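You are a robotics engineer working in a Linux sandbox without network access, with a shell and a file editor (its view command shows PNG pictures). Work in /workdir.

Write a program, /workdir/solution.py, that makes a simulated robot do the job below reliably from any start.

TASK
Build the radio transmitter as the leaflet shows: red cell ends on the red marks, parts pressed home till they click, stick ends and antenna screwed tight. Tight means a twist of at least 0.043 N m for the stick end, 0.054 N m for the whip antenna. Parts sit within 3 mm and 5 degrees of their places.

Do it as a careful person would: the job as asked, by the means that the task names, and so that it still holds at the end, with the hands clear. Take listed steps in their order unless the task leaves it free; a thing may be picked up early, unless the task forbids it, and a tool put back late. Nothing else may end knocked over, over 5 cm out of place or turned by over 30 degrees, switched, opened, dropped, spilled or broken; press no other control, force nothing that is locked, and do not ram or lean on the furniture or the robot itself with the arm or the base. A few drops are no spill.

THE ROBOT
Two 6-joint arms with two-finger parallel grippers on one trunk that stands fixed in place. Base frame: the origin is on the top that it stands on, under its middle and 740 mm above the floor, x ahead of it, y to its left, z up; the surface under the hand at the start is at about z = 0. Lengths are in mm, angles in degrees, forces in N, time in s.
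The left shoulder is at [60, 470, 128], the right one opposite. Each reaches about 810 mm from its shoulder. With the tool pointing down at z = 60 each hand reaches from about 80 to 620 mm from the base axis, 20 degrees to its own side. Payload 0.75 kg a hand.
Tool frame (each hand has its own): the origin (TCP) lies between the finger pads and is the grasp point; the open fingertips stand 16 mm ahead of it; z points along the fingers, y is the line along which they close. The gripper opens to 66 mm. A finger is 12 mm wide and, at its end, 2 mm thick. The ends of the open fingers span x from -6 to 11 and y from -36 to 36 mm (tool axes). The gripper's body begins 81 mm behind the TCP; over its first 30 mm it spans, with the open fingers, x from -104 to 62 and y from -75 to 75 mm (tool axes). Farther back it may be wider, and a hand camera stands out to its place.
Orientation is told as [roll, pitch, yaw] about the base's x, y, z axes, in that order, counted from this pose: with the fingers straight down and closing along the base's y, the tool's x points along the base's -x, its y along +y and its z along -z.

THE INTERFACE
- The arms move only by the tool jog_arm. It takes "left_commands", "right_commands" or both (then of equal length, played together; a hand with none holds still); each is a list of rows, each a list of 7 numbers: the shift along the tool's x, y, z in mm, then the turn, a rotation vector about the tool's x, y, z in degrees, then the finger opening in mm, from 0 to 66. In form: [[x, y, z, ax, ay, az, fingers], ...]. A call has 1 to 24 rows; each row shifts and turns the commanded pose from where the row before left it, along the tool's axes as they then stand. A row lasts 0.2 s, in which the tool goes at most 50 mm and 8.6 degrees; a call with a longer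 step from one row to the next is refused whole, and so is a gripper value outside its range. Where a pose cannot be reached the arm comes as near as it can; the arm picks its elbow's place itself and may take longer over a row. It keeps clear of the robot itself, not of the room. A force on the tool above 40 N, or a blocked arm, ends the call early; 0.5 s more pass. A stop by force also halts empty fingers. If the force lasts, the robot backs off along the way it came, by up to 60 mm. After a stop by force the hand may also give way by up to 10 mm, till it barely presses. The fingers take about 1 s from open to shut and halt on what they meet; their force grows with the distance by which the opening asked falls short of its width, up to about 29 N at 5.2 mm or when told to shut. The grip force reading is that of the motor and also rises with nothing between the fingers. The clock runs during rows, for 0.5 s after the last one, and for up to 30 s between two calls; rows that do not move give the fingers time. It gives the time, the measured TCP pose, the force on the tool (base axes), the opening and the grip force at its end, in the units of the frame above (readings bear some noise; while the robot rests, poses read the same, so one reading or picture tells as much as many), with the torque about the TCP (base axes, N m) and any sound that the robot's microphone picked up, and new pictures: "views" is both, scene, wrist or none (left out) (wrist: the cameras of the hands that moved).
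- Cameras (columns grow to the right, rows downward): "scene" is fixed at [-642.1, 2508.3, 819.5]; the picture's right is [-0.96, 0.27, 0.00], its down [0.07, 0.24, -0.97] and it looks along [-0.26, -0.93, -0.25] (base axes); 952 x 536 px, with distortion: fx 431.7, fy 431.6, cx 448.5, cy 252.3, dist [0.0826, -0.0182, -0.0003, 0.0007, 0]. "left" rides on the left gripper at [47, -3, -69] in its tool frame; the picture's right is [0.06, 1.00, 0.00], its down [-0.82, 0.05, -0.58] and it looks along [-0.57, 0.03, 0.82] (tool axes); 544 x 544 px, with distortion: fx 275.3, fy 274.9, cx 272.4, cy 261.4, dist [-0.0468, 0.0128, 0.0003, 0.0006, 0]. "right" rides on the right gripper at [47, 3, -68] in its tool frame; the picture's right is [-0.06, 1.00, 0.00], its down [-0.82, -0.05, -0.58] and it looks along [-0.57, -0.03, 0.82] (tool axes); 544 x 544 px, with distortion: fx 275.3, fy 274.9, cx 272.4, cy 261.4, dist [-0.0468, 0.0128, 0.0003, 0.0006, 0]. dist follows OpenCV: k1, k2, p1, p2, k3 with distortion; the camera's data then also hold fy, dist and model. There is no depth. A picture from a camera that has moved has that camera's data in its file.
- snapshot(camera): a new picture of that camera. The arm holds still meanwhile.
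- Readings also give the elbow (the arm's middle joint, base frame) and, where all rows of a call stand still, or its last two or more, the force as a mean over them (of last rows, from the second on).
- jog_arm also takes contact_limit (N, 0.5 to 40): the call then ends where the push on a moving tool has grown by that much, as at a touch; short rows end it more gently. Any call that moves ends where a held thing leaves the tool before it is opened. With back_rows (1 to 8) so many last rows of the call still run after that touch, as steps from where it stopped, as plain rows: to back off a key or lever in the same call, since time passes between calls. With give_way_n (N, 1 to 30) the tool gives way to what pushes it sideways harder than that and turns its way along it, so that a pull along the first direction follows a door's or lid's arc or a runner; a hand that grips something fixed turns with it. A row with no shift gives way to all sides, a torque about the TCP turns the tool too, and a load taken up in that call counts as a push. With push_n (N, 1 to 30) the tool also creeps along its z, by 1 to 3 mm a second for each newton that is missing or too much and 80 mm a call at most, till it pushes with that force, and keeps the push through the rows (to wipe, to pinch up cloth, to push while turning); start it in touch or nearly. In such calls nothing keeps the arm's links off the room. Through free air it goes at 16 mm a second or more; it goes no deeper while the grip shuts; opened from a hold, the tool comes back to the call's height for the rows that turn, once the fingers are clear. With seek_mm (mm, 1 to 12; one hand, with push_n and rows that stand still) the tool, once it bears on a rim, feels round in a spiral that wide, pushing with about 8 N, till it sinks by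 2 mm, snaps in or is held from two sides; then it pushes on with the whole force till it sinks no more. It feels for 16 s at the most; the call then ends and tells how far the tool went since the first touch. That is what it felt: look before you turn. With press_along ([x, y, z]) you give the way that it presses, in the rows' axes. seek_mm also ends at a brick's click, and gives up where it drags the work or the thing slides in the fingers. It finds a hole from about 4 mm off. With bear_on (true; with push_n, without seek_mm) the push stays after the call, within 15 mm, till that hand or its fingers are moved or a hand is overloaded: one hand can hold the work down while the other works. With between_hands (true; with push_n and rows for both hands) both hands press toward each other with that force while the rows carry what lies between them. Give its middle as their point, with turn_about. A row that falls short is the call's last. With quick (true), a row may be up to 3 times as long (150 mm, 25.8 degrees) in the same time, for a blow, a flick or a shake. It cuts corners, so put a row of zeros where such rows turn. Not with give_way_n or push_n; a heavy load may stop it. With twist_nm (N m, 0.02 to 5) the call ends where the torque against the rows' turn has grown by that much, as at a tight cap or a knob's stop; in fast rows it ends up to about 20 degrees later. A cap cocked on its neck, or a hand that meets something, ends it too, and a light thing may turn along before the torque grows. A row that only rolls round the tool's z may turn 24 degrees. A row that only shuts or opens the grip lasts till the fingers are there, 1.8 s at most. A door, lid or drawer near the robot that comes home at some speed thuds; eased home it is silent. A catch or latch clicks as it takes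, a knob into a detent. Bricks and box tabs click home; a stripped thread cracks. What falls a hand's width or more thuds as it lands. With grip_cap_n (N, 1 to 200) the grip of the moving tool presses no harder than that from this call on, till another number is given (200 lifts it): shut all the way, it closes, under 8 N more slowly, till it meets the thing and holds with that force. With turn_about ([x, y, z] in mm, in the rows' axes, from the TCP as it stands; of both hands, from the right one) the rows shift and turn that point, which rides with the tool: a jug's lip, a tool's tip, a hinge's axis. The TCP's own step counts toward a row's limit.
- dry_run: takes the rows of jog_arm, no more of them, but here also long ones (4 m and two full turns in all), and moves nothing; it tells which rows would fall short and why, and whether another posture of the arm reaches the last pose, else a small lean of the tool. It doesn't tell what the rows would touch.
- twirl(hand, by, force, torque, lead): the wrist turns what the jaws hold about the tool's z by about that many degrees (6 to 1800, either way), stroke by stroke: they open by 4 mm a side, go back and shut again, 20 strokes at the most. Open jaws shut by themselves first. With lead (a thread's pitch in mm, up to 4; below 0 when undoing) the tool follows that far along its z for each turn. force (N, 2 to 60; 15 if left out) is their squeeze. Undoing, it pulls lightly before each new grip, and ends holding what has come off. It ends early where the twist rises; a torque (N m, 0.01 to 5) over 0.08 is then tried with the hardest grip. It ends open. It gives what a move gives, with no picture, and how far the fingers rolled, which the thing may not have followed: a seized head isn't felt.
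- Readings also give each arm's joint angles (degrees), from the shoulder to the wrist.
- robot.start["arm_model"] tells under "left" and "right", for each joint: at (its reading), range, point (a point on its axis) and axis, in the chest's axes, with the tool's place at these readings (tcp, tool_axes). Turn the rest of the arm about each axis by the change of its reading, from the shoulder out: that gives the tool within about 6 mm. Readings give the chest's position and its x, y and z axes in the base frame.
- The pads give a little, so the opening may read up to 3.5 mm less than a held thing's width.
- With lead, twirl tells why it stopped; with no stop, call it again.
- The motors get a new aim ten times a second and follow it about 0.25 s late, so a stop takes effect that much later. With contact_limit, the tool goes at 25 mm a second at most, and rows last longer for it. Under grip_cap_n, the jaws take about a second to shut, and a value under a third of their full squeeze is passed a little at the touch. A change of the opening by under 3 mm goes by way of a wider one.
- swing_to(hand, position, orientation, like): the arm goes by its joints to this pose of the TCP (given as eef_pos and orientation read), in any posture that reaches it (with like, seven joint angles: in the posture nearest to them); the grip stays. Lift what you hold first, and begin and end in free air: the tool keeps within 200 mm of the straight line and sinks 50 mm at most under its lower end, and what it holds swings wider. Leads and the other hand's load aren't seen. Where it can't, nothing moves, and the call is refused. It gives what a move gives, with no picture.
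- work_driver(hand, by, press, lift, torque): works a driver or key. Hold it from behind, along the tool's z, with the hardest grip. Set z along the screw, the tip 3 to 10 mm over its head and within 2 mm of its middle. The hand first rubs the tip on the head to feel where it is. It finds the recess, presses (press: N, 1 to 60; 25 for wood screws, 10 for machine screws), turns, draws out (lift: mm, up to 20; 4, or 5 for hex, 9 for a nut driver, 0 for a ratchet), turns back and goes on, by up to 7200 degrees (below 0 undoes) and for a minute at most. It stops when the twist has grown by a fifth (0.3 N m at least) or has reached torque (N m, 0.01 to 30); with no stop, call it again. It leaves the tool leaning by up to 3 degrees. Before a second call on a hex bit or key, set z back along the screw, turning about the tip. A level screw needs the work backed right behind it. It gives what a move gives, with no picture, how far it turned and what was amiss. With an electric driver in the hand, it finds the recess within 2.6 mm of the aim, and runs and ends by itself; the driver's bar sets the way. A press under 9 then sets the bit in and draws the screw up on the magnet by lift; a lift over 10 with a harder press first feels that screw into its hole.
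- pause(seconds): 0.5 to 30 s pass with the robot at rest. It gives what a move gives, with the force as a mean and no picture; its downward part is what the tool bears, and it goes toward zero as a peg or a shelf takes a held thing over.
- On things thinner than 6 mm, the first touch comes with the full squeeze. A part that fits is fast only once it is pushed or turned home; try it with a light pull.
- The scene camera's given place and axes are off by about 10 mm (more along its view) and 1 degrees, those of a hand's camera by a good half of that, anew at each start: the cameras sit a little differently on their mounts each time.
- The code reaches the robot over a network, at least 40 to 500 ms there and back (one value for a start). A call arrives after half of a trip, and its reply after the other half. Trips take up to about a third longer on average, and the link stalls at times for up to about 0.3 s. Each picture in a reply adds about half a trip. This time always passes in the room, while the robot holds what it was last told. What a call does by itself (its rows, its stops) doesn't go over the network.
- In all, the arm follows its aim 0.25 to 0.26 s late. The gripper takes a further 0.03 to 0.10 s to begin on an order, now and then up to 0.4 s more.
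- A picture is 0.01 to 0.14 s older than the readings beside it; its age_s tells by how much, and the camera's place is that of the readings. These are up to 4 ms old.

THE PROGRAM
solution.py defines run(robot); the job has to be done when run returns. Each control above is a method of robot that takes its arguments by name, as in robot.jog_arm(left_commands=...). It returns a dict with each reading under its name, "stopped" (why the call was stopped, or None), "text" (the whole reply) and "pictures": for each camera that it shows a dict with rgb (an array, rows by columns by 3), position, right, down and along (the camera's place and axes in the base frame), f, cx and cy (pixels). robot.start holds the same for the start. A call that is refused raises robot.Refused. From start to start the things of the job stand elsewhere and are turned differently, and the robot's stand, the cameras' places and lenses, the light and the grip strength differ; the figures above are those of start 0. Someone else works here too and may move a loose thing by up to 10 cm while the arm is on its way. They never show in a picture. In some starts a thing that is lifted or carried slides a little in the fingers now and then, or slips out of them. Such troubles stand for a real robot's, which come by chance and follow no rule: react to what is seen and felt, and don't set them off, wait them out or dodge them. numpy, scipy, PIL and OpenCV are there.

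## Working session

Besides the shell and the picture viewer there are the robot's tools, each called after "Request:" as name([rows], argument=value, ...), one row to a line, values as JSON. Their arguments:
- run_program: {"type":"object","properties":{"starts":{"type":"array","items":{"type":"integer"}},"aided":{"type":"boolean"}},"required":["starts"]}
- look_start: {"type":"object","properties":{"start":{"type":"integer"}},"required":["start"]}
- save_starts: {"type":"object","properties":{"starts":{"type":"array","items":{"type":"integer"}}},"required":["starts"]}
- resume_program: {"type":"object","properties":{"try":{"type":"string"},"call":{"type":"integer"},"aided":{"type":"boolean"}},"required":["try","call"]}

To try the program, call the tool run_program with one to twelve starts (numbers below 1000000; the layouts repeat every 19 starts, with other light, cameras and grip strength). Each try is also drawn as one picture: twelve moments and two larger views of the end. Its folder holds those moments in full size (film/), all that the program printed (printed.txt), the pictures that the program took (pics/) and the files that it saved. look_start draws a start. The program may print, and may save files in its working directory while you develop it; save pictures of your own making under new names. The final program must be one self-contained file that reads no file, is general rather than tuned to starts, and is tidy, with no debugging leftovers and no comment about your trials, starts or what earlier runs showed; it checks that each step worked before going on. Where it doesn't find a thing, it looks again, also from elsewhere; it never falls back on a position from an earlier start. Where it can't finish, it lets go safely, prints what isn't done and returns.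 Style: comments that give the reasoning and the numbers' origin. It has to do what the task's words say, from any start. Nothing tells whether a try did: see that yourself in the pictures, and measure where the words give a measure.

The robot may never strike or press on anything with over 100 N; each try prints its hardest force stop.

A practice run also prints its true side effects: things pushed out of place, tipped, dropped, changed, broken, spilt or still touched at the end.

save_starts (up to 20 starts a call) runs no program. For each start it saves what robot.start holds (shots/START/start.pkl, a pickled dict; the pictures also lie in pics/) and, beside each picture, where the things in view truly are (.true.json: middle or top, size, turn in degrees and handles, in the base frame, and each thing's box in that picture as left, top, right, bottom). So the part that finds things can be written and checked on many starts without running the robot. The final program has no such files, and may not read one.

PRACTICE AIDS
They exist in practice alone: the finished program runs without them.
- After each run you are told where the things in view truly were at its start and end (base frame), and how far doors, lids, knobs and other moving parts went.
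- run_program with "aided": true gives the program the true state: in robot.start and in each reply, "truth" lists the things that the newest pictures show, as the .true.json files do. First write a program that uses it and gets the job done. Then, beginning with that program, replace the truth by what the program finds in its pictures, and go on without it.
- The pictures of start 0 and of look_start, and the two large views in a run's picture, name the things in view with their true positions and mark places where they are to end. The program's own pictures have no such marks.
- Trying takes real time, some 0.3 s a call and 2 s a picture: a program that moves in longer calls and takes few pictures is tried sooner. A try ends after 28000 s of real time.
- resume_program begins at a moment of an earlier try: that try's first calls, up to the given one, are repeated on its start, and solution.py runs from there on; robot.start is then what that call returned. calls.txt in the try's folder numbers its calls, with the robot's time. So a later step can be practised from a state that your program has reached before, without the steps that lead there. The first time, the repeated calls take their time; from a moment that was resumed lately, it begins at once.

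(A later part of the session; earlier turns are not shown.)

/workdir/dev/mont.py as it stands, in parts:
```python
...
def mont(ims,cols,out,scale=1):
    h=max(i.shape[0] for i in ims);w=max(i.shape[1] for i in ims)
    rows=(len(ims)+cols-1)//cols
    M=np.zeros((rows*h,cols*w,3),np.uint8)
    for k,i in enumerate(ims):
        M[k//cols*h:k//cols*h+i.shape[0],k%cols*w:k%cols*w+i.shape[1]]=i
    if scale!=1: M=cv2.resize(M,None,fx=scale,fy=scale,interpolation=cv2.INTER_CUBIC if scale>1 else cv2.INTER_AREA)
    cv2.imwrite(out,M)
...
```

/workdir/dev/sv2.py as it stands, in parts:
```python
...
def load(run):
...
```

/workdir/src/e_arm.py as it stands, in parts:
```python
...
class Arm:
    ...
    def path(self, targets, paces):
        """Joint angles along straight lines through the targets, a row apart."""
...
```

```bash
cd /workdir && cat src/c_shapes.py src/a_geometry.py; cat dev/mont.py dev/res.py dev/proxy.py
```

```text
# ---------------------------------------------------------------- the kit
# Sizes were measured in close pictures of the kit.  A part's origin is the middle of its
# underside.  The case's x runs along its long side, its y toward the row of the antenna.

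FLOOR, TIER, DECK = 20.8, 20.4, 30.0  # heights of the pocket floors, the cell tier, the white deck
CASE_SIZE, CASE_MIDDLE = np.array([190, 136, 40]), np.array([0, 6, DECK])


def case_shape():
    shape = Shape(2.0)
    shape.patch(0, 28.5, DECK, 94, 44.5, LIGHT)  # the deck and the foot of its walls
    for out, run in ((94 * X, 44.5 * Y), (-94 * X, 44.5 * Y), (44.5 * Y, 94 * X), (-44.5 * Y, 94 * X)):
        middle = (0, 28.5, TIER) + out
        shape.line(middle - run, middle + run, Z, LIGHT, (unit(out), unit(out)))
    shape.add(turned_shape((DECK, 38.3), 2.85, YELLOW), level(0, 59))  # the antenna's stud
    shape.patch(0, 12, DECK, 22.4, 17.4, DARK)  # the screen's pocket and its gold contact
    shape.patch(0, 12, 20.7, 9.4, 1.7, LIGHT)
    for sign in (-1, 1):
        shape.patch(sign * 56, 16, DECK, 20.4, 20.4, DARK)  # a gimbal's pocket and contact
        shape.patch(sign * 56, 16, 20.7, 9.4, 1.7, LIGHT)
        shape.patch(sign * 78, 59, DECK, 8.4, 7.4, DARK)  # a button's pocket
        shape.patch(sign * 40 + 15, -42, TIER, 6.15, 8.15, RED)  # a cell's red mark
        shape.box((sign * 22.4, sign * 35.6), (-16, 73), (FLOOR, DECK))  # walls, which hide the floors
        shape.box((sign * 76.4, sign * 94), (-16, 51), (FLOOR, DECK))
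        shape.box((sign * 73, sign * 77), (-53.2, -30.8), (TIER, 33.5))
    shape.box((-94, 94), (-16, -5.4), (FLOOR, DECK))
    shape.box((-69, 69), (36.4, 73), (FLOOR, DECK))
    shape.box((-7, 7), (-53.2, -30.8), (TIER, 33.5))
    return shape


def block_shape(half_x, half_y, height, tint, spacing=1.0):
    shape = Shape(spacing)
    shape.box((-half_x, half_x), (-half_y, half_y), (0, height), tint)
    return shape


def turned_shape(heights, radii, tint, rims=(True, True)):
    shape = Shape(0.7)
    shape.cone(Z * heights[0], Z * heights[1], radii, tint, rims)
    return shape


def screen_shape():
    shape = block_shape(21.75, 16.8, 20.1, DARK)
    shape.patch(0, 3.2, 20.5, 18.6, 10.65, LIGHT)  # the display, and the three keys that tell its front
    for x, tint in ((-12.4, RED), (0, LIGHT), (12.4, LIGHT)):
        shape.patch(x, -12.15, 20.5, 3.6, 2.65, tint)
    return shape


def button_shape():
    shape = block_shape(7.7, 6.75, 20.2, GREEN, 0.7)
    shape.cone(Z * 20.2, Z * 26.2, 3.2, DARK, rims=(False, True))  # the knob and its collar
    shape.ring(Z * 22.8, 5.0, -GREEN)
    return shape


def gimbal_shape():
    shape = block_shape(19.9, 19.9, 21, DARK)
    shape.cone(Z * 21, Z * 25.3, 11)  # the boss, the stick and its threaded end
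    shape.ring(Z * 25.3, 11, LIGHT)
    shape.cone(Z * 28, Z * 36, 4, ANY, rims=(False, False))
    shape.cone(Z * 36, Z * 46, 2, ANY, rims=(False, False))
    return shape


def bezel_shape():
    shape = block_shape(25.75, 25.75, 16.3, BLUE)
    shape.ring(Z * 16.3, 15.95, -BLUE)
    return shape


def cell_shape():
    shape, axis = Shape(), Z * 8.8
    shape.cone(axis - 32.5 * X, axis + 19.8 * X, 8.8, PURPLE, rims=(True, False))
    shape.cone(axis + 19.8 * X, axis + 31 * X, 8.8, RED, rims=(False, True))  # a nub stands out from it
    shape.band(axis + 19.8 * X, 8.8, unit([0.4, 0, -1]), X)  # from purple to red
    return shape


def cover_shape():
    shape = block_shape(80.8, 14.5, 21.1, ANY, 1.5)  # in the hand's shadow the table is no lighter than it
    for x in range(-12, 13, 4):  # its grille
        shape.patch(x, 0, 21.9, 0.85, 9.9, DARK)
    shape.repeats = [X * x for x in (-8, -4, 4, 8)]
    return shape


def antenna_shape(in_holder=False):
    shape = turned_shape((28, 84), (6.3, 4.1), DARK, rims=(False, True))
    shape.cone(Z * 14.8, Z * 28, 6.3)
    if in_holder:
        shape.cone(Z * -5, Z * 0, 18.2, ANY, rims=(True, False))
        shape.cone(Z * 0, Z * 14.8, 12)
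        shape.ring(Z * 14.8, 12, LIGHT)
        shape.ring(Z * 14.8, 8.25, DARK)
    else:
        shape.cone(Z * 0, Z * 14.8, 6.8, YELLOW, rims=(True, False))
        shape.band(Z * 14.8, 6.8, unit([-1, -0.8, -0.2]), Z)  # from its brass foot to the black whip
    return shape


@dataclass(eq=False)
class Kind:
    """One sort of part, and how it goes onto the case."""
    name: str
    shape: Shape
    size: tuple  # length, width and height of its body
    symmetry: int  # the turn after which it looks the same; 0 if it is round
    grip: float  # the fingertips' height over its underside: they must clear the case
    sites: list  # where its middle belongs on the case
    # Heights of its underside: where it lands beside its place, below which it is surely in its
    # place, and where it is home (for a screw: where its thread begins).
    rim: float
    gate: float
    seat: float
    stem: float = 0.0  # the height of a knob or stick that stands on its body
    clip: bool = True  # whether it clicks home; a gimbal is held by its bezel instead
    turns: int = 0  # of its thread, if it is screwed on
    twist: float = 0.0  # N m that count as tight, by the task

    @property
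    def top(self):
        return max(self.size[2], self.stem)

    @property
    def lift(self):
        """How far the fingers rise from their grip to be clear of its top."""
        return self.top - self.grip + 6

    @property
    def hover(self):
        """How far they rise for the camera to see all of it."""
        return max(self.lift + 8, 40)


def pair(x, y):
    return [(-x, y), (x, y)]


SCREEN = Kind("screen", screen_shape(), (44, 34, 21), symmetry=360, grip=13,
              sites=[(0, 12)], rim=DECK, gate=28.3, seat=FLOOR)
BUTTON = Kind("button", button_shape(), (16, 14, 20), symmetry=180, grip=13,
              sites=pair(78, 59), rim=DECK, gate=28, seat=FLOOR, stem=27)
WHEEL = Kind("wheel", turned_shape((0, 14.4), 8.45, YELLOW), (17, 17, 15), symmetry=0, grip=4,
             sites=pair(42, 59), rim=40, gate=36.5, seat=31)
CELL = Kind("cell", cell_shape(), (65, 17.5, 17.5), symmetry=360, grip=3.5,  # its red end is at +x, as the marks are
            sites=pair(40, -42), rim=33.5, gate=27.3, seat=FLOOR)
COVER = Kind("cover", cover_shape(), (161, 29, 22), symmetry=180, grip=10,
             sites=[(0, -42)], rim=34.5, gate=30, seat=19.8)
GIMBAL = Kind("gimbal", gimbal_shape(), (40, 40, 21), symmetry=90, grip=13,
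              sites=pair(56, 16), rim=DECK, gate=27, seat=FLOOR, stem=46, clip=False)
BEZEL = Kind("bezel", bezel_shape(), (52, 52, 16), symmetry=90, grip=5,
             sites=pair(56, 16), rim=41, gate=36, seat=30.4)
END = Kind("stick end", turned_shape((0, 14.7), 6.85, RED), (14, 14, 15), symmetry=0, grip=4,
           sites=pair(56, 16), rim=66, gate=64.3, seat=62.3, clip=False, turns=6, twist=0.043)
ANTENNA = Kind("antenna", antenna_shape(), (13, 13, 85), symmetry=0, grip=20,
               sites=[(0, 59)], rim=39, gate=36.3, seat=33, clip=False, turns=4, twist=0.054)
LEAFLET = [SCREEN, BUTTON, WHEEL, CELL, COVER, GIMBAL, BEZEL, END, ANTENNA]  # its steps, in order
CASE = case_shape()


@dataclass(eq=False)
class Stance:
    """A way in which a part may be found on the table."""
    kind: Kind
    colour: tuple  # direction (degrees) and distance of its colour from the table's; None for grey
    shape: Shape = None
    size: tuple = None
    rest: np.ndarray = field(default_factory=frame)  # its pose if it stood at the table's origin
    afar: Shape = None  # its shape without the details that only close pictures show

    def __post_init__(self):
        self.shape, self.size = self.shape or self.kind.shape, self.size or self.kind.size
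        self.afar = self.afar or self.shape


# The largest come first, so that a cell's red end is not taken for a stick end.
# The colours are the parts' medians in the COLOUR_PLANE of a chart.
STANCES = [Stance(COVER, None, afar=block_shape(80.8, 14.5, 21.1, DARK, 1.5)),
           Stance(BEZEL, (-114, 0.66)),
           Stance(SCREEN, None),
           Stance(GIMBAL, None),
           Stance(CELL, (-72, 0.46)),
           Stance(ANTENNA, (64, 0.17), antenna_shape(in_holder=True), (32, 32, 20), rest=level(0, 0, 5)),
           Stance(WHEEL, (84, 0.62)),
           Stance(BUTTON, (179, 0.4), afar=block_shape(7.7, 6.75, 20.2, unit(GREEN + DARK / 2))),
           Stance(END, (33, 0.7)),
           Stance(ANTENNA, (72, 0.3))]
STANDING = {stance.kind: stance for stance in STANCES}  # how each is left when it is set down


# ---------------------------------------------------------------- the gripper
# Opening, tips, body and camera are from the robot's description, the fingers' outline from pictures.

OPEN = 66.0
TIP = 16.0  # the fingertips stand this far ahead of the TCP
PAD_MIDDLE = 2.5  # along the tool's x, near the tips


def finger_lines(width):
    """For each finger: its upper outline and its lower inner edge, both from the tip backward."""
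    lines = np.array([[(8.0, 2.1, 16), (16.25, 19.8, -25)], [(-1.0, -0.25, 16), (-16.05, 3.95, -25)]])
    return [(sign, (lines + Y * width / 2) * (1, sign, 1)) for sign in (-1, 1)]


def finger_shape(width):
    shape = Shape(1.5)
    for sign, (upper, lower) in finger_lines(width):
        up, down = upper[1] - upper[0], lower[1] - lower[0]
        tip = np.array([3.5, sign * (width / 2 - 0.2), 14.9])
        shape.line(upper[0] + 0.06 * up, upper[0] + 0.7 * up, -X - Z, DARK, (X, X))
        shape.line(lower[0] + 0.03 * down, lower[0] + 1.2 * down, sign * Y, DARK, (X, X))
        shape.line(tip + 4.5 * X, tip - 4.5 * X, sign * Y, DARK, (X, X))
    return shape


def mask_fingers(picture, tool, width):
    """Mark what the fingers and their brackets cover; the tool's pose is in the camera's frame."""
    covered = np.zeros_like(picture.free)
    for sign, lines in finger_lines(width):
        outer, inner = (picture.project(apply(tool, np.linspace(a, a + 1.6 * (b - a), 30))) for a, b in lines)
        # The brackets spread sideways from 40 px below the tips.
        shoulder = outer[outer[:, 1] < outer[0, 1] + 40]
        border = picture.centre[0] + sign * 1000
        polygon = np.r_[shoulder, [(border, shoulder[-1, 1]), (border, 1500), (inner[-1, 0], 1500)], inner[::-1]]
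        cv2.fillPoly(covered, [polygon.round().astype(np.int32)], 1)
    picture.free = 1 - cv2.dilate(covered, np.ones((7, 7)))


@lru_cache
def gripper_points(opening):
    """Points on the outside of the fingers, the camera and the gripper's body, in the tool's frame."""
    back = np.array([0, 4, 9, 15, 22, 30, 41, 55, 70, 85])[:, None, None]
    edges = np.array([(-1.4, 0, TIP), (-1.4, 2, TIP), (3.4, 2, TIP), (8.2, 2, TIP), (8.2, 0, TIP)])
    flare = np.array([(-0.36, 0, -1), (-0.36, 0.43, -1), (0, 0.43, -1), (0.2, 0.43, -1), (0.2, 0, -1)])
    finger = (edges + back * flare).reshape(-1, 3) + Y * opening / 2
    camera = (47, 0, -55) + grid((X, 15, 15), (Y, 24, 12))
    body = (-21, 0, -81) + grid((X, 83, 13.8), (Y, 75, 15))
    return np.r_[finger, finger * (1, -1, 1), camera, body]


"""Build the radio transmitter from its kit, in the order of its leaflet.

The arms' readings are off by several mm and degrees, far more than the parts' play, so the hand
cameras lead.  Models of the parts' edges are fitted to their pictures:

1. Views of the fingers and of the case give each camera's mount and each arm's errors.
2. A survey from above finds the loose parts and whatever else is in the way.
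3. Each part is measured from close by and gripped.  It is measured again in the fingers, in one
   picture with the case, and let down into its place.  If no grasp serves for both taking and
   placing it, it is set down on the way and gripped anew.
4. Clips are pressed until they are heard to snap.  Screwed parts are turned until the twist
   stops the hand in two grips running.

When a step fails, the hands are freed, everything is looked at afresh and the step is tried again.
"""
from copy import copy
from dataclasses import dataclass, field
from functools import lru_cache
from itertools import islice, product

import cv2
import numpy as np
from scipy import ndimage
from scipy.spatial.transform import Rotation

# ---------------------------------------------------------------- geometry
# Poses are 4x4 matrices; lengths are in mm, angles in degrees, forces in N.

X, Y, Z = np.eye(3)
FINGERS_DOWN = np.diag([-1.0, 1.0, -1.0])  # the tool's axes at roll = pitch = yaw = 0


def unit(vector):
    vector = np.asarray(vector, float)
    return vector / np.maximum(np.linalg.norm(vector, axis=-1, keepdims=True), 1e-12)


def frame(rotation=np.eye(3), place=(0, 0, 0)):
    pose = np.eye(4)
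    pose[:3, :3], pose[:3, 3] = rotation, place
    return pose


def inverse(pose):
    return frame(pose[:3, :3].T, -pose[:3, :3].T @ pose[:3, 3])


def turn(vector):
    """The rotation matrix of a rotation vector."""
    return cv2.Rodrigues(np.radians(np.asarray(vector, float)))[0]


def turn_vector(rotation):
    return Rotation.from_matrix(rotation[:3, :3]).as_rotvec(degrees=True)


def step(change):
    """The pose that three shifts and a rotation vector stand for."""
    return frame(turn(change[3:]), change[:3])


def gap(start, end):
    """The step from one pose to another, in the axes of the first."""
    between = inverse(start) @ end
    return np.r_[between[:3, 3], turn_vector(between)]


def apply(pose, points):
    return np.asarray(points, float) @ pose[:3, :3].T + pose[:3, 3]


def level(x, y, z=0.0, yaw=0.0):
    """A pose that is turned about the vertical alone."""
    return frame(turn(Z * yaw), (x, y, z))


def yaw_of(pose):
    return np.degrees(np.arctan2(pose[1, 0] - pose[0, 1], pose[0, 0] + pose[1, 1]))


def lean_of(pose):
    return np.degrees(np.arccos(np.clip(abs(pose[2, 2]), 0, 1)))


def shifted(pose, shift):
    return frame(place=shift) @ pose


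def leaned(pose, point, axis, angle):
    """A pose turned about an axis through a point."""
    return frame(turn(unit(axis) * angle), point) @ shifted(pose, -np.asarray(point, float))


def upright(x, y, z, yaw):
    """The tool pointing straight down; at yaw 0 its camera is behind it and looks along the base's x."""
    return frame(turn(Z * yaw) @ FINGERS_DOWN, (x, y, z))


def around(axis, shares):
    """Directions at right angles to an axis, at a column of shares of a full turn."""
    first = unit(np.cross(axis, Y if abs(axis[1]) < 0.9 else X))
    return np.cos(2 * np.pi * shares) * first + np.sin(2 * np.pi * shares) * np.cross(axis, first)


def distance(first, second):
    """How far apart two poses are over the table."""
    return np.linalg.norm(first[:2, 3] - second[:2, 3])


def wrapped(angle, period=360):
    return (angle + period / 2) % period - period / 2


def ramp(value, low, high):
    """0 at low, 1 at high, and no further."""
    return np.clip((value - low) / (high - low), 0, 1)


import sys,cv2,numpy as np
def mont(ims,cols,out,scale=1):
    h=max(i.shape[0] for i in ims);w=max(i.shape[1] for i in ims)
    rows=(len(ims)+cols-1)//cols
    M=np.zeros((rows*h,cols*w,3),np.uint8)
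    for k,i in enumerate(ims):
        M[k//cols*h:k//cols*h+i.shape[0],k%cols*w:k%cols*w+i.shape[1]]=i
    if scale!=1: M=cv2.resize(M,None,fx=scale,fy=scale,interpolation=cv2.INTER_CUBIC if scale>1 else cv2.INTER_AREA)
    cv2.imwrite(out,M)
if __name__=='__main__':
    mont([cv2.imread(f) for f in sys.argv[4:]],int(sys.argv[2]),sys.argv[1],float(sys.argv[3]))
import traceback
def run(robot):
    robot,job=resume(robot,RUN,CALL)
    if not hasattr(job,'fitting'): job.fitting=None
    for p in job.table.fitted: p.pose[2,3]=p.kind.seat-p.kind.turns*LEAD
    try:
        for stage in (lambda:[job.complete(k) for k in LEAFLET[LEAFLET.index(job.fitting.kind) if job.fitting else 0:]]),job.finish:
            try: stage()
            except Trouble as t: say('GIVING UP',t)
    except Exception: say(traceback.format_exc());raise
    say('END')
import pickle,time,sys
np.set_printoptions(precision=2,suppress=True,linewidth=190)
PROXY=None
def the_proxy(): return PROXY
class Proxy:
    def __init__(s,robot,n=0):
        global PROXY;PROXY=s
        s.r=robot;s.start=robot.start;s.Refused=robot.Refused;s.n=n;s.f=open('calls.pkl','wb');s.log=open('log.txt','w');s.t0=time.time();s.dump('start',{},robot.start)
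    def __reduce__(s): return the_proxy,()
    def dump(s,name,kw,r):
        r=dict(r)
        for k,p in (r.get('pictures') or {}).items():
            if k!='scene': cv2.imwrite(f'p{s.n:04d}_{k}.png',p['rgb'][...,::-1])
        r['pictures']={k:{a:b for a,b in p.items() if a!='rgb'} for k,p in (r.get('pictures') or {}).items()};pickle.dump((s.n,name,kw,r),s.f);s.f.flush()
    def say(s,*a):
        print('[%d %.0fs]'%(s.n,time.time()-s.t0),*[('%.2f'%x if isinstance(x,float) else x) for x in a],file=s.log);s.log.flush()
    def save(s,obj):
        with open(f'state{s.n}.pkl','wb') as f:
            p=pickle.Pickler(f);p.persistent_id=lambda o:o.name if isinstance(o,Kind) else str(STANCES.index(o)) if isinstance(o,Stance) else None;p.dump(obj)
        s.say('STATE saved')
    def __getattr__(s,name):
        def f(**kw):
            t=time.time();r=getattr(s.r,name)(**kw);s.n+=1;s.dump(name,dict(kw,real=time.time()-t,at=t-s.t0),r)
            if 'text' in r and (extra(r) or r.get('stopped')): s.say('   *',name,r.get('stopped'),extra(r))
            return r
        return f
def say(*a): PROXY.say(*a)
def keep(tag,*items):
    with open('fits.pkl','ab') as f: pickle.dump((PROXY.n,tag,*items),f)
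STD=('clock','chest','left_','right_','left joints','right joints','truth')
def extra(r): return [l for l in r['text'].split('\n') if not l.startswith(STD)]

def resume(robot,run,n):
    import glob
    robot=Proxy(robot,n);u=pickle.Unpickler(open(glob.glob(f'/workdir/runs/{run}*/state{n}.pkl')[0],'rb'));u.persistent_load=({k.name:k for k in LEAFLET}|{str(i):s for i,s in enumerate(STANCES)}).get
    return robot,u.load()
```

```bash
cd /workdir && cat src/e_arm.py; ls runs/036_start315/pics | tr '\n' ' '
```

```text
# ---------------------------------------------------------------- one arm

REACH, FULL_REACH = 597.0, 603.0  # from shoulder to wrist: as planned for, and at a pinch; it is straight at 606
# By how much each joint comes to rest short of its command, going down and going up in angle,
# and what the arm's weight adds to that at the shoulder: the means of the readings in free air.
LAG = np.array([[-0.15, -0.75, -0.85, -0.1, -0.2, -0.1], [0.15, 0.2, -0.05, 0.15, 0.25, 0.2]])
WEIGHT_LAG = np.outer([-2.2, -0.8], np.eye(6)[1])
STILL = np.array([0.02, 0.03, 0.04, 0.06, 0.06, 0.15])  # joint errors worth about 0.2 mm at the tool
STIFFNESS = np.array([0.75, 4.63, 3.96, 1.37, 0.65, 0.18])  # N m per degree, from the joints' give under load
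HOLD = np.zeros(6)  # a row that stands still
HARDEST_GRIP = 200  # as a cap on the grip, this lifts it
CALL_ROWS, ROW_SHIFT, ROW_TURN, ROW_ROLL = 24, 49, 8.4, 23.5  # just within the limits of jog_arm


class Trouble(Exception):
    """A step did not work out; whoever asked for it may try it another way."""


class Arm:
    """Moves one arm to true poses, in spite of its friction, and takes its pictures."""

    def __init__(self, robot, side):
        self.robot, self.side, self.chain = robot, side, Chain(robot.start, side)
        self.wrist_in_tool = apply(inverse(self.chain.tool_at_home), self.chain.points[4])
        self.clockwise = -np.sign(self.chain.axes[5, 2])  # the last joint's sense; the arms mirror each other
        self.opening = OPEN
        self.aim = None  # the commanded joint angles, where they are known
        self.learnt = np.zeros_like(LAG)  # what this arm's lags have over the mean ones
        self.rising = np.zeros(6, int)  # the way that each joint went last, as a row of LAG
        self.sounds = ""  # all that was heard since this was last emptied
        self.take(robot.start)

    def take(self, reply):
        """Note a reply.  The pose is read ten times finer than the joints, so they come from it."""
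        self.reply, self.width = reply, reply[self.side + "_width"]
        self.sounds += str(reply.get("heard") or "")
        rough = np.array(reply[self.side + "_joint angles"])[JOINTS]
        fine = self.chain.solve(read_pose(reply, self.side), rough, self.chain.told)
        self.joints = rough if fine is None else fine
        self.pose = self.chain.true(self.joints)
        return reply

    def stretch(self, pose):
        """The distance from the shoulder to the wrist."""
        return np.linalg.norm(apply(pose, self.wrist_in_tool) - self.chain.shoulder)

    def bearing(self, pose):
        """The compass direction from the shoulder to the wrist."""
        x, y, _ = apply(pose, self.wrist_in_tool) - self.chain.shoulder
        return np.degrees(np.arctan2(y, x))

    def roll(self, pose):
        """Roughly the last joint's angle at a pose."""
        return self.clockwise * wrapped(self.bearing(pose) - yaw_of(pose @ frame(FINGERS_DOWN)))

    def pulled_in(self, pose, stretch=REACH - 8):
        """The pose, moved toward the shoulder over the table as far as the reach requires."""
        x, y, z = apply(pose, self.wrist_in_tool) - self.chain.shoulder
        excess = np.hypot(x, y) - np.sqrt(max(stretch ** 2 - z ** 2, 0))
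        return shifted(pose, -unit((x, y, 0)) * max(excess, 0))

    def leaned_out(self, pose):
        """The pose, with its fingertips kept and its wrist leaned toward the shoulder as the reach requires."""
        axis = np.cross(turn(Z * self.bearing(pose)) @ X, Z)
        options = (leaned(pose, apply(pose, Z * (TIP - 4)), axis, lean) for lean in np.arange(0, 40, 0.5))
        return next((option for option in options if self.stretch(option) < REACH - 1), pose)

    def posture(self, pose):
        """The elbow-up joint angles for a pose, or None if it is out of reach."""
        if self.stretch(pose) > FULL_REACH:
            return None
        seed = np.array([self.bearing(pose) * self.chain.axes[0, 2], 20, 70, 0, 80, self.roll(pose)])
        joints = self.chain.solve(pose, seed, self.chain.true)
        low, high = self.chain.ranges.T
        return None if joints is None or (joints < low + 3).any() or (joints > high - 3).any() else joints

    def call(self, control, **arguments):
        try:
            return self.take(control(**arguments))
        except self.robot.Refused as refusal:
            self.aim = None
            raise Trouble(f"a move of the {self.side} arm was refused: {refusal}") from None

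    def jog(self, steps, **options):
        """Send steps of the tool as rows, with the fingers at their present opening."""
        rows = [[*map(float, change), float(self.opening)] for change in steps]
        return self.call(self.robot.jog_arm, **{self.side + "_commands": rows}, **options)

    def lags(self, joints):
        return LAG + WEIGHT_LAG * self.chain.levers(joints) + self.learnt

    def regain_aim(self):
        """A call that is stopped leaves the command somewhere unknown; a swing sets it anew."""
        self.aim = self.joints + self.lags(self.joints)[self.rising, range(6)]
        told = self.chain.told(self.aim)
        angles = Rotation.from_matrix(told[:3, :3] @ FINGERS_DOWN).as_euler("xyz", degrees=True)
        self.call(self.robot.swing_to, hand=self.side, position=told[:3, 3].tolist(),
                  orientation=angles.tolist(), like=np.insert(self.aim, 2, 0).tolist())

    def follow(self, aims, rest, views="none"):
        """Command joint angles one after the other, as rows within the limits of a row."""
        steps, last = [], self.chain.told(self.aim)
        for pose in map(self.chain.told, aims):
            change = gap(last, pose)
            parts = int(max(np.linalg.norm(change[:3]) / ROW_SHIFT, np.linalg.norm(change[3:]) / ROW_TURN)) + 1
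            poses = [last @ step(change * k / parts) for k in range(parts + 1)]
            steps += [gap(a, b) for a, b in zip(poses, poses[1:])]
            last = pose
        steps += [HOLD] * rest
        self.aim = None
        while steps:
            rows, steps = steps[:CALL_ROWS], steps[CALL_ROWS:]
            reply = self.jog(rows, views="none" if steps else views)
            if reply["stopped"] or "out of reach" in reply["text"]:
                raise Trouble(f"the {self.side} arm fell short: {reply['stopped'] or 'out of reach'}")
        self.aim = aims[-1]

    def path(self, targets, paces):
        """Joint angles along straight lines through the targets, a row apart."""
        path, start = [], self.joints
        for target, pace in zip(targets, np.broadcast_to(paces, len(targets))):
            end = self.posture(target)
            if end is None:
                raise Trouble("a pose is out of reach")
            origin, swing = self.chain.true(start), end - start
            turning = np.linalg.norm(gap(origin, self.chain.true(start + swing / 10))[3:]) * 10
            run = target[:3, 3] - origin[:3, 3]
            count = int(max(np.linalg.norm(run) / pace, turning / 6.5)) + 1  # leaves room for the lags
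            for share in np.arange(1, count) / count:
                between = frame(self.chain.true(start + share * swing)[:3, :3], origin[:3, 3] + share * run)
                joints = self.chain.solve(between, start + share * swing, self.chain.true)
                path.append(start + share * swing if joints is None else joints)
            path.append(end)
            start = end
        return path

    def move(self, *targets, pace=40, rest=3, views="none", free=True):
        """Go through the targets, at mm a row.  Each joint is commanded past its goal by its lag.

        The lags are learnt from each move through free air.  Three rows of rest let the arm settle.
        """
        if self.aim is None:
            self.regain_aim()
        if distance(self.pose, targets[-1]) > 100:
            self.learnt /= 2  # it was learnt for another posture
        aims, goal, turned_at = [self.aim], self.joints.copy(), self.joints.copy()
        for joints in self.path(targets, pace):
            moving = np.abs(joints - goal) > STILL
            rising = np.where(moving, joints > goal, self.rising).astype(int)
            turned_at = np.where(rising != self.rising, goal, turned_at)
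            goal, self.rising = np.where(moving, joints, goal), rising
            aims.append(np.where(moving, goal + self.lags(goal)[rising, range(6)], aims[-1]))
        before = self.joints  # DEV
        self.follow(aims[1:], rest, views)
        keep('move', self.side, dict(aims=np.array(aims), before=before, joints=self.joints, goal=goal, rising=self.rising, turned_at=turned_at, free=free, rest=rest, levers=self.chain.levers(goal), learnt=self.learnt, miss=self.miss(targets[-1]), width=self.width, opening=self.opening), None, None, None)  # DEV
        if free and rest >= 3:
            # What a joint lacks tells most about the way that it went, and something about the other.
            lacking = np.clip(self.aim - self.joints - self.lags(goal)[self.rising, range(6)], -0.8, 0.8)
            shares = np.where(np.arange(2)[:, None] == self.rising, 0.7, 0.45)
            self.learnt = np.clip(self.learnt + shares * lacking * (np.abs(goal - turned_at) > STILL), -1.5, 1.5)

    def miss(self, target):
        """How far the fingertips are from where they should be: sideways, in height, in lean."""
        offset = apply(self.pose, Z * TIP) - apply(target, Z * TIP)
        return np.hypot(*offset[:2]), abs(offset[2]), lean_of(inverse(self.pose) @ target)

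    def near(self, target, within):
        return np.less(self.miss(target), within).all()

    def check_way(self, target):
        """Low over the table a move ends within 6 mm and 1 degree of its target, unless it meets something."""
        if not self.near(target, (9, 9, 3)):
            raise Trouble(f"something is in the way of the {self.side} hand")

    def settle(self, target, within, tries=3):
        """Go to a pose nearby, and correct until the readings agree with it."""
        for _ in range(tries):
            if not self.near(target, within):
                self.move(target, pace=8)

    def bear(self, force, point, rest=3):
        """Press straight down at a point: each joint is commanded to give its share of the load.

        A deeper command along a straight line would push sideways too, as the arm gives unevenly.
        """
        if self.aim is None:
            self.regain_aim()
        _, points, axes = self.chain.links(self.chain.bent(self.joints))
        torques = np.cross(axes, point - points) @ (-Z * force) / 1000
        aim = self.joints + self.lags(self.joints).mean(0) + torques / STIFFNESS
        self.follow(np.linspace(self.aim, aim, 4)[1:], rest)

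    def spin(self, roll, pace=ROW_ROLL, **options):
        """Set the fingers, then turn the last joint alone; tell whether that was stopped."""
        if self.aim is None:
            self.regain_aim()
        aim, self.aim = self.aim, None
        angle = roll - self.clockwise * aim[5]
        rows = min(int(abs(angle) / pace) + 1, CALL_ROWS - 2)
        if self.jog([HOLD] + [np.r_[0, 0, 0, Z * angle / rows]] * rows + [HOLD], **options)["stopped"]:
            self.regain_aim()  # at once, as the arm sags without the lead on its command
            return True
        self.aim, self.rising[5] = np.r_[aim[:5], self.clockwise * roll], self.clockwise * angle > 0
        return False

    def grip(self, opening, squeeze=HARDEST_GRIP):
        """Move the fingers alone; such a row lasts till they are there."""
        self.opening = min(opening, OPEN)
        self.jog([HOLD], grip_cap_n=squeeze)

    def picture(self):
        """The picture that came with the last reply, with the camera's true pose."""
        picture = Picture(self.reply["pictures"][self.side])
        picture.camera = self.pose @ self.chain.mount()
        mask_fingers(picture, inverse(self.chain.mount()), self.width)
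        return picture

    def look(self, *targets, **options):
        """Take a picture, after going through the targets if there are any."""
        if targets:
            self.move(*targets, views="wrist", **options)
        else:
            self.jog([HOLD], views="wrist")
        return self.picture()


def find_fingers(chain, views):
    """Where the tool is in its camera's frame, from pictures of the fingers at several openings."""
    expected, prior = inverse(chain.given_mount), spread(15, 0.7)

    def refine(pose):
        for reaches in ((12, 8, 5), (5, 3), (2, 2)):
            result = Fit(pose)
            for picture, shape in views:
                centre = pose if result.votes else frame(expected[:3, :3], pose[:3, 3])
                fit = fit_edges(picture, shape, pose, prior + result.information, centre, reaches)
                result = Fit(fit.pose, result.support + fit.support / len(views), result.votes + fit.votes,
                             result.information + fit.information)
                pose = fit.pose
        return result

    for picture, _ in views:
        picture.free[:] = 1
    # Dark things behind a finger can mislead the search in one picture, so each has its try.
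    shifts = grid((X, 14, 2), (Y, 14, 2), (Z, 33, 3))  # nearly three times the spread of the mount
    return max((refine(search_edges(picture, shape, [expected], shifts, 6)[0]) for picture, shape in views),
               key=lambda fit: fit.support)


000_left.json 000_left.png 000_right.json 000_right.png 000_scene.json 000_scene.png 002_right.json 002_right.png 005_right.json 005_right.png 007_right.json 007_right.png 009_left.json 009_left.png 012_left.json 012_left.png 014_left.json 014_left.png 015_left.json 015_left.png 017_left.json 017_left.png 018_left.json 018_left.png 022_left.json 022_left.png 023_left.json 023_left.png 027_left.json 027_left.png 030_right.json 030_right.png 031_right.json 031_right.png 035_right.json 035_right.png 036_right.json 036_right.png 040_right.json 040_right.png 044_left.json 044_left.png 045_left.json 045_left.png 047_left.json 047_left.png 048_left.json 048_left.png 050_left.json 050_left.png 051_left.json 051_left.png 053_left.json 053_left.png 055_right.json 055_right.png 057_right.json 057_right.png 058_right.json 058_right.png 059_right.json 059_right.png 061_right.json 061_right.png 062_right.json 062_right.png 063_right.json 063_right.png 067_left.json 067_left.png 073_left.json 073_left.png 074_left.json 074_left.png 076_left.json 076_left.png 077_left.json 077_left.png 080_left.json 080_left.png 089_right.json 089_right.png 090_right.json 090_right.png 096_right.json 096_right.png 097_right.json 097_right.png 098_right.json 098_right.png 104_right.json 104_right.png 110_right.json 110_right.png 111_right.json 111_right.png 117_right.json 117_right.png 118_right.json 118_right.png 124_right.json 124_right.png 126_left.json 126_left.png 128_left.json 128_left.png 129_left.json 129_left.png 130_left.json 130_left.png 131_left.json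 131_left.png 132_left.json 132_left.png 134_left.json 134_left.png 135_left.json 135_left.png 136_left.json 136_left.png 137_left.json 137_left.png 139_right.json 139_right.png 141_right.json 141_right.png 142_right.json 142_right.png 143_right.json 143_right.png 144_right.json 144_right.png 145_right.json 145_right.png 146_right.json 146_right.png 151_left.json 151_left.png 152_left.json 152_left.png 154_left.json 154_left.png 155_left.json 155_left.png 156_left.json 156_left.png 158_left.json 158_left.png 159_left.json 159_left.png 160_left.json 160_left.png 161_left.json 161_left.png 162_left.json 162_left.png 164_right.json 164_right.png 166_right.json 166_right.png 167_right.json 167_right.png 168_right.json 168_right.png 169_right.json 169_right.png 170_right.json 170_right.png 171_right.json 171_right.png 174_left.json 174_left.png 175_left.json 175_left.png 176_left.json 176_left.png 177_left.json 177_left.png 178_left.json 178_left.png 179_left.json 179_left.png 180_left.json 180_left.png 183_right.json 183_right.png 184_right.json 184_right.png 185_right.json 185_right.png 186_right.json 186_right.png 187_right.json 187_right.png 188_right.json 188_right.png 189_right.json 189_right.png 192_left.json 192_left.png 193_left.json 193_left.png 194_left.json 194_left.png 195_left.json 195_left.png 196_left.json 196_left.png 197_left.json 197_left.png 198_left.json 198_left.png 200_left.json 200_left.png 201_left.json 201_left.png 202_left.json 202_left.png 204_right.json 204_right.png 205_right.json 205_right.png 206_right.json 206_right.png 207_right.json 207_right.png 208_right.json 208_right.png 209_right.json 209_right.png 211_right.json 211_right.png 213_left.json 213_left.png 214_left.json 214_left.png 215_left.json 215_left.png 216_left.json 216_left.png 217_left.json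 217_left.png 219_left.json 219_left.png 220_left.json 220_left.png 222_right.json 222_right.png 223_right.json 223_right.png 224_right.json 224_right.png 225_right.json 225_right.png 226_right.json 226_right.png 227_right.json 227_right.png 228_right.json 228_right.png 231_left.json 231_left.png 232_left.json 232_left.png 233_left.json 233_left.png 234_left.json 234_left.png 235_left.json 235_left.png 236_left.json 236_left.png 237_left.json 237_left.png 238_left.json 238_left.png 239_left.json 239_left.png 241_left.json 241_left.png 243_right.json 243_right.png 244_right.json 244_right.png 245_right.json 245_right.png 246_right.json 246_right.png 247_right.json 247_right.png 248_right.json 248_right.png 249_right.json 249_right.png 252_left.json 252_left.png 253_left.json 253_left.png 254_left.json 254_left.png 255_left.json 255_left.png 256_left.json 256_left.png 257_left.json 257_left.png 258_left.json 258_left.png 260_right.json 260_right.png 261_right.json 261_right.png 262_right.json 262_right.png 263_right.json 263_right.png 264_right.json 264_right.png 266_right.json 266_right.png 267_right.json 267_right.png 270_left.json 270_left.png 271_left.json 271_left.png 274_left.json 274_left.png 275_left.json 275_left.png 276_left.json 276_left.png 277_left.json 277_left.png 278_left.json 278_left.png 279_left.json 279_left.png 280_left.json 280_left.png 281_left.json 281_left.png 283_right.json 283_right.png 284_right.json 284_right.png 285_right.json 285_right.png 286_right.json 286_right.png 287_right.json 287_right.png 288_right.json 288_right.png 290_right.json 290_right.png 292_left.json 292_left.png 293_left.json 293_left.png 294_left.json 294_left.png 295_left.json 295_left.png 296_left.json 296_left.png 297_left.json 297_left.png 298_left.json 298_left.png 300_right.json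 300_right.png 301_right.json 301_right.png 303_right.json 303_right.png 304_right.json 304_right.png 305_right.json 305_right.png 306_right.json 306_right.png 307_right.json 307_right.png 309_left.json 309_left.png 310_left.json 310_left.png 
```

```bash
cd /workdir && ls runs/036_start316/pics | tr '\n' ' '; echo; sed -n 1,3p runs/036_start316/calls.txt; cat runs/036_start316/pics/$(ls runs/036_start316/pics | grep json | sed -n 60p)
```

```text
000_left.json 000_left.png 000_right.json 000_right.png 000_scene.json 000_scene.png 002_right.json 002_right.png 005_right.json 005_right.png 007_right.json 007_right.png 010_left.json 010_left.png 012_left.json 012_left.png 015_left.json 015_left.png 016_left.json 016_left.png 018_left.json 018_left.png 019_left.json 019_left.png 023_left.json 023_left.png 024_left.json 024_left.png 028_left.json 028_left.png 031_right.json 031_right.png 032_right.json 032_right.png 036_right.json 036_right.png 037_right.json 037_right.png 041_right.json 041_right.png 045_left.json 045_left.png 046_left.json 046_left.png 048_left.json 048_left.png 049_left.json 049_left.png 051_left.json 051_left.png 052_left.json 052_left.png 054_left.json 054_left.png 056_right.json 056_right.png 058_right.json 058_right.png 059_right.json 059_right.png 060_right.json 060_right.png 062_right.json 062_right.png 063_right.json 063_right.png 064_right.json 064_right.png 068_left.json 068_left.png 074_left.json 074_left.png 077_left.json 077_left.png 078_left.json 078_left.png 079_left.json 079_left.png 080_left.json 080_left.png 085_left.json 085_left.png 095_left.json 095_left.png 103_left.json 103_left.png 104_left.json 104_left.png 105_left.json 105_left.png 110_left.json 110_left.png 117_left.json 117_left.png 118_left.json 118_left.png 124_left.json 124_left.png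 125_left.json 125_left.png 126_left.json 126_left.png 131_left.json 131_left.png 138_left.json 138_left.png 146_left.json 146_left.png 147_left.json 147_left.png 149_left.json 149_left.png 150_left.json 150_left.png 154_left.json 154_left.png 160_right.json 160_right.png 169_right.json 169_right.png 170_right.json 170_right.png 173_left.json 173_left.png 174_left.json 174_left.png 176_left.json 176_left.png 177_left.json 177_left.png 178_left.json 178_left.png 179_left.json 179_left.png 180_left.json 180_left.png 181_left.json 181_left.png 184_right.json 184_right.png 185_right.json 185_right.png 186_right.json 186_right.png 187_right.json 187_right.png 188_right.json 188_right.png 189_right.json 189_right.png 190_right.json 190_right.png 193_left.json 193_left.png 201_left.json 201_left.png 202_left.json 202_left.png 203_left.json 203_left.png 204_left.json 204_left.png 205_left.json 205_left.png 208_left.json 208_left.png 211_left.json 211_left.png 212_left.json 212_left.png 213_left.json 213_left.png 216_left.json 216_left.png 218_left.json 218_left.png 219_left.json 219_left.png 220_left.json 220_left.png 224_left.json 224_left.png 226_left.json 226_left.png 229_left.json 229_left.png 231_left.json 231_left.png 232_left.json 232_left.png 233_left.json 233_left.png 236_left.json 236_left.png 239_left.json 239_left.png 240_left.json 240_left.png 243_left.json 243_left.png 245_left.json 245_left.png 246_left.json 246_left.png 247_left.json 247_left.png 250_left.json 250_left.png 252_left.json 252_left.png 259_left.json 259_left.png 260_left.json 260_left.png 261_left.json 261_left.png 262_left.json 262_left.png 263_left.json 263_left.png 264_left.json 264_left.png 266_left.json 266_left.png 267_left.json 267_left.png 268_left.json 268_left.png 270_right.json 270_right.png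 271_right.json 271_right.png 272_right.json 272_right.png 273_right.json 273_right.png 274_right.json 274_right.png 275_right.json 275_right.png 276_right.json 276_right.png 279_left.json 279_left.png 287_left.json 287_left.png 289_left.json 289_left.png 290_left.json 290_left.png 291_left.json 291_left.png 292_left.json 292_left.png 295_left.json 295_left.png 297_left.json 297_left.png 298_left.json 298_left.png 299_left.json 299_left.png 302_left.json 302_left.png 304_left.json 304_left.png 305_left.json 305_left.png 309_left.json 309_left.png 311_left.json 311_left.png 314_left.json 314_left.png 316_left.json 316_left.png 317_left.json 317_left.png 318_left.json 318_left.png 321_left.json 321_left.png 323_left.json 323_left.png 327_left.json 327_left.png 329_left.json 329_left.png 330_left.json 330_left.png 333_left.json 333_left.png 335_left.json 335_left.png 341_left.json 341_left.png 342_left.json 342_left.png 343_left.json 343_left.png 345_left.json 345_left.png 346_left.json 346_left.png 347_left.json 347_left.png 348_left.json 348_left.png 349_left.json 349_left.png 350_left.json 350_left.png 352_right.json 352_right.png 353_right.json 353_right.png 354_right.json 354_right.png 355_right.json 355_right.png 356_right.json 356_right.png 357_right.json 357_right.png 358_right.json 358_right.png 361_left.json 361_left.png 368_left.json 368_left.png 369_left.json 369_left.png 370_left.json 370_left.png 371_left.json 371_left.png 372_left.json 372_left.png 376_left.json 376_left.png 378_left.json 378_left.png 379_left.json 379_left.png 382_left.json 382_left.png 384_left.json 384_left.png 387_left.json 387_left.png 389_left.json 389_left.png 390_left.json 390_left.png 393_left.json 393_left.png 395_left.json 395_left.png 396_left.json 396_left.png 397_left.json 397_left.png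 401_left.json 401_left.png 403_left.json 403_left.png 404_left.json 404_left.png 405_left.json 405_left.png 408_left.json 408_left.png 410_left.json 410_left.png 413_left.json 413_left.png 415_left.json 415_left.png 422_left.json 422_left.png 424_left.json 424_left.png 425_left.json 425_left.png 426_left.json 426_left.png 427_left.json 427_left.png 428_left.json 428_left.png 429_left.json 429_left.png 430_left.json 430_left.png 431_left.json 431_left.png 433_right.json 433_right.png 434_right.json 434_right.png 435_right.json 435_right.png 436_right.json 436_right.png 437_right.json 437_right.png 438_right.json 438_right.png 439_right.json 439_right.png 442_left.json 442_left.png 449_left.json 449_left.png 450_left.json 450_left.png 451_left.json 451_left.png 452_left.json 452_left.png 453_left.json 453_left.png 456_left.json 456_left.png 458_left.json 458_left.png 462_left.json 462_left.png 464_left.json 464_left.png 465_left.json 465_left.png 466_left.json 466_left.png 469_left.json 469_left.png 471_left.json 471_left.png 472_left.json 472_left.png 475_left.json 475_left.png 477_left.json 477_left.png 478_left.json 478_left.png 479_left.json 479_left.png 482_left.json 482_left.png 484_left.json 484_left.png 485_left.json 485_left.png 486_left.json 486_left.png 489_left.json 489_left.png 492_left.json 492_left.png 495_left.json 495_left.png 497_left.json 497_left.png 503_left.json 503_left.png 504_left.json 504_left.png 505_left.json 505_left.png 506_left.json 506_left.png 507_left.json 507_left.png 508_left.json 508_left.png 509_left.json 509_left.png 510_left.json 510_left.png 511_left.json 511_left.png 513_right.json 513_right.png 515_right.json 515_right.png 516_right.json 516_right.png 517_right.json 517_right.png 518_right.json 518_right.png 519_right.json 519_right.png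 520_right.json 520_right.png 522_left.json 522_left.png 523_left.json 523_left.png 
1 1.2 s swing_to
2 4.3 s jog_arm
3 6.2 s jog_arm
{"position": [532.5, -228.4, 119.0], "right": [-0.8094, 0.5844, 0.0574], "down": [0.4472, 0.5501, 0.7052], "along": [0.3805, 0.5965, -0.7066], "f": 275.3, "cx": 272.4, "cy": 261.4, "fy": 274.9, "dist": [-0.0468, 0.0128, 0.0003, 0.0006, 0], "model": "radial", "age_s": 0.078}
```

```bash
cd /workdir && cat > dev/pm.py <<'E'
import sys,glob,cv2,json
sys.path.insert(0,'/workdir/dev')
from mont import mont
d=glob.glob('/workdir/runs/'+sys.argv[1]+'*')[0]
ims=[]
for n in sys.argv[5:]:
    f=glob.glob(d+'/pics/%03d_*.png'%int(n))[0]
    im=cv2.imread(f);p=json.load(open(f[:-4]+'.json'))['position']
    cv2.putText(im,f.split('/')[-1][:-4]+' %d %d %d'%tuple(p),(5,22),0,0.7,(0,255,255),2);ims.append(im)
mont(ims,int(sys.argv[3]),'/workdir/tmp/'+sys.argv[2]+'.png',float(sys.argv[4]))
E
python dev/pm.py 036_start315 a 4 0.85 110 111 117 118 124 126 151 152 174 175 213 214
python dev/pm.py 036_start316 b 4 0.85 150 154 160 169 170 173 193 201 202 203 204 205
```

```text
(no output)
```

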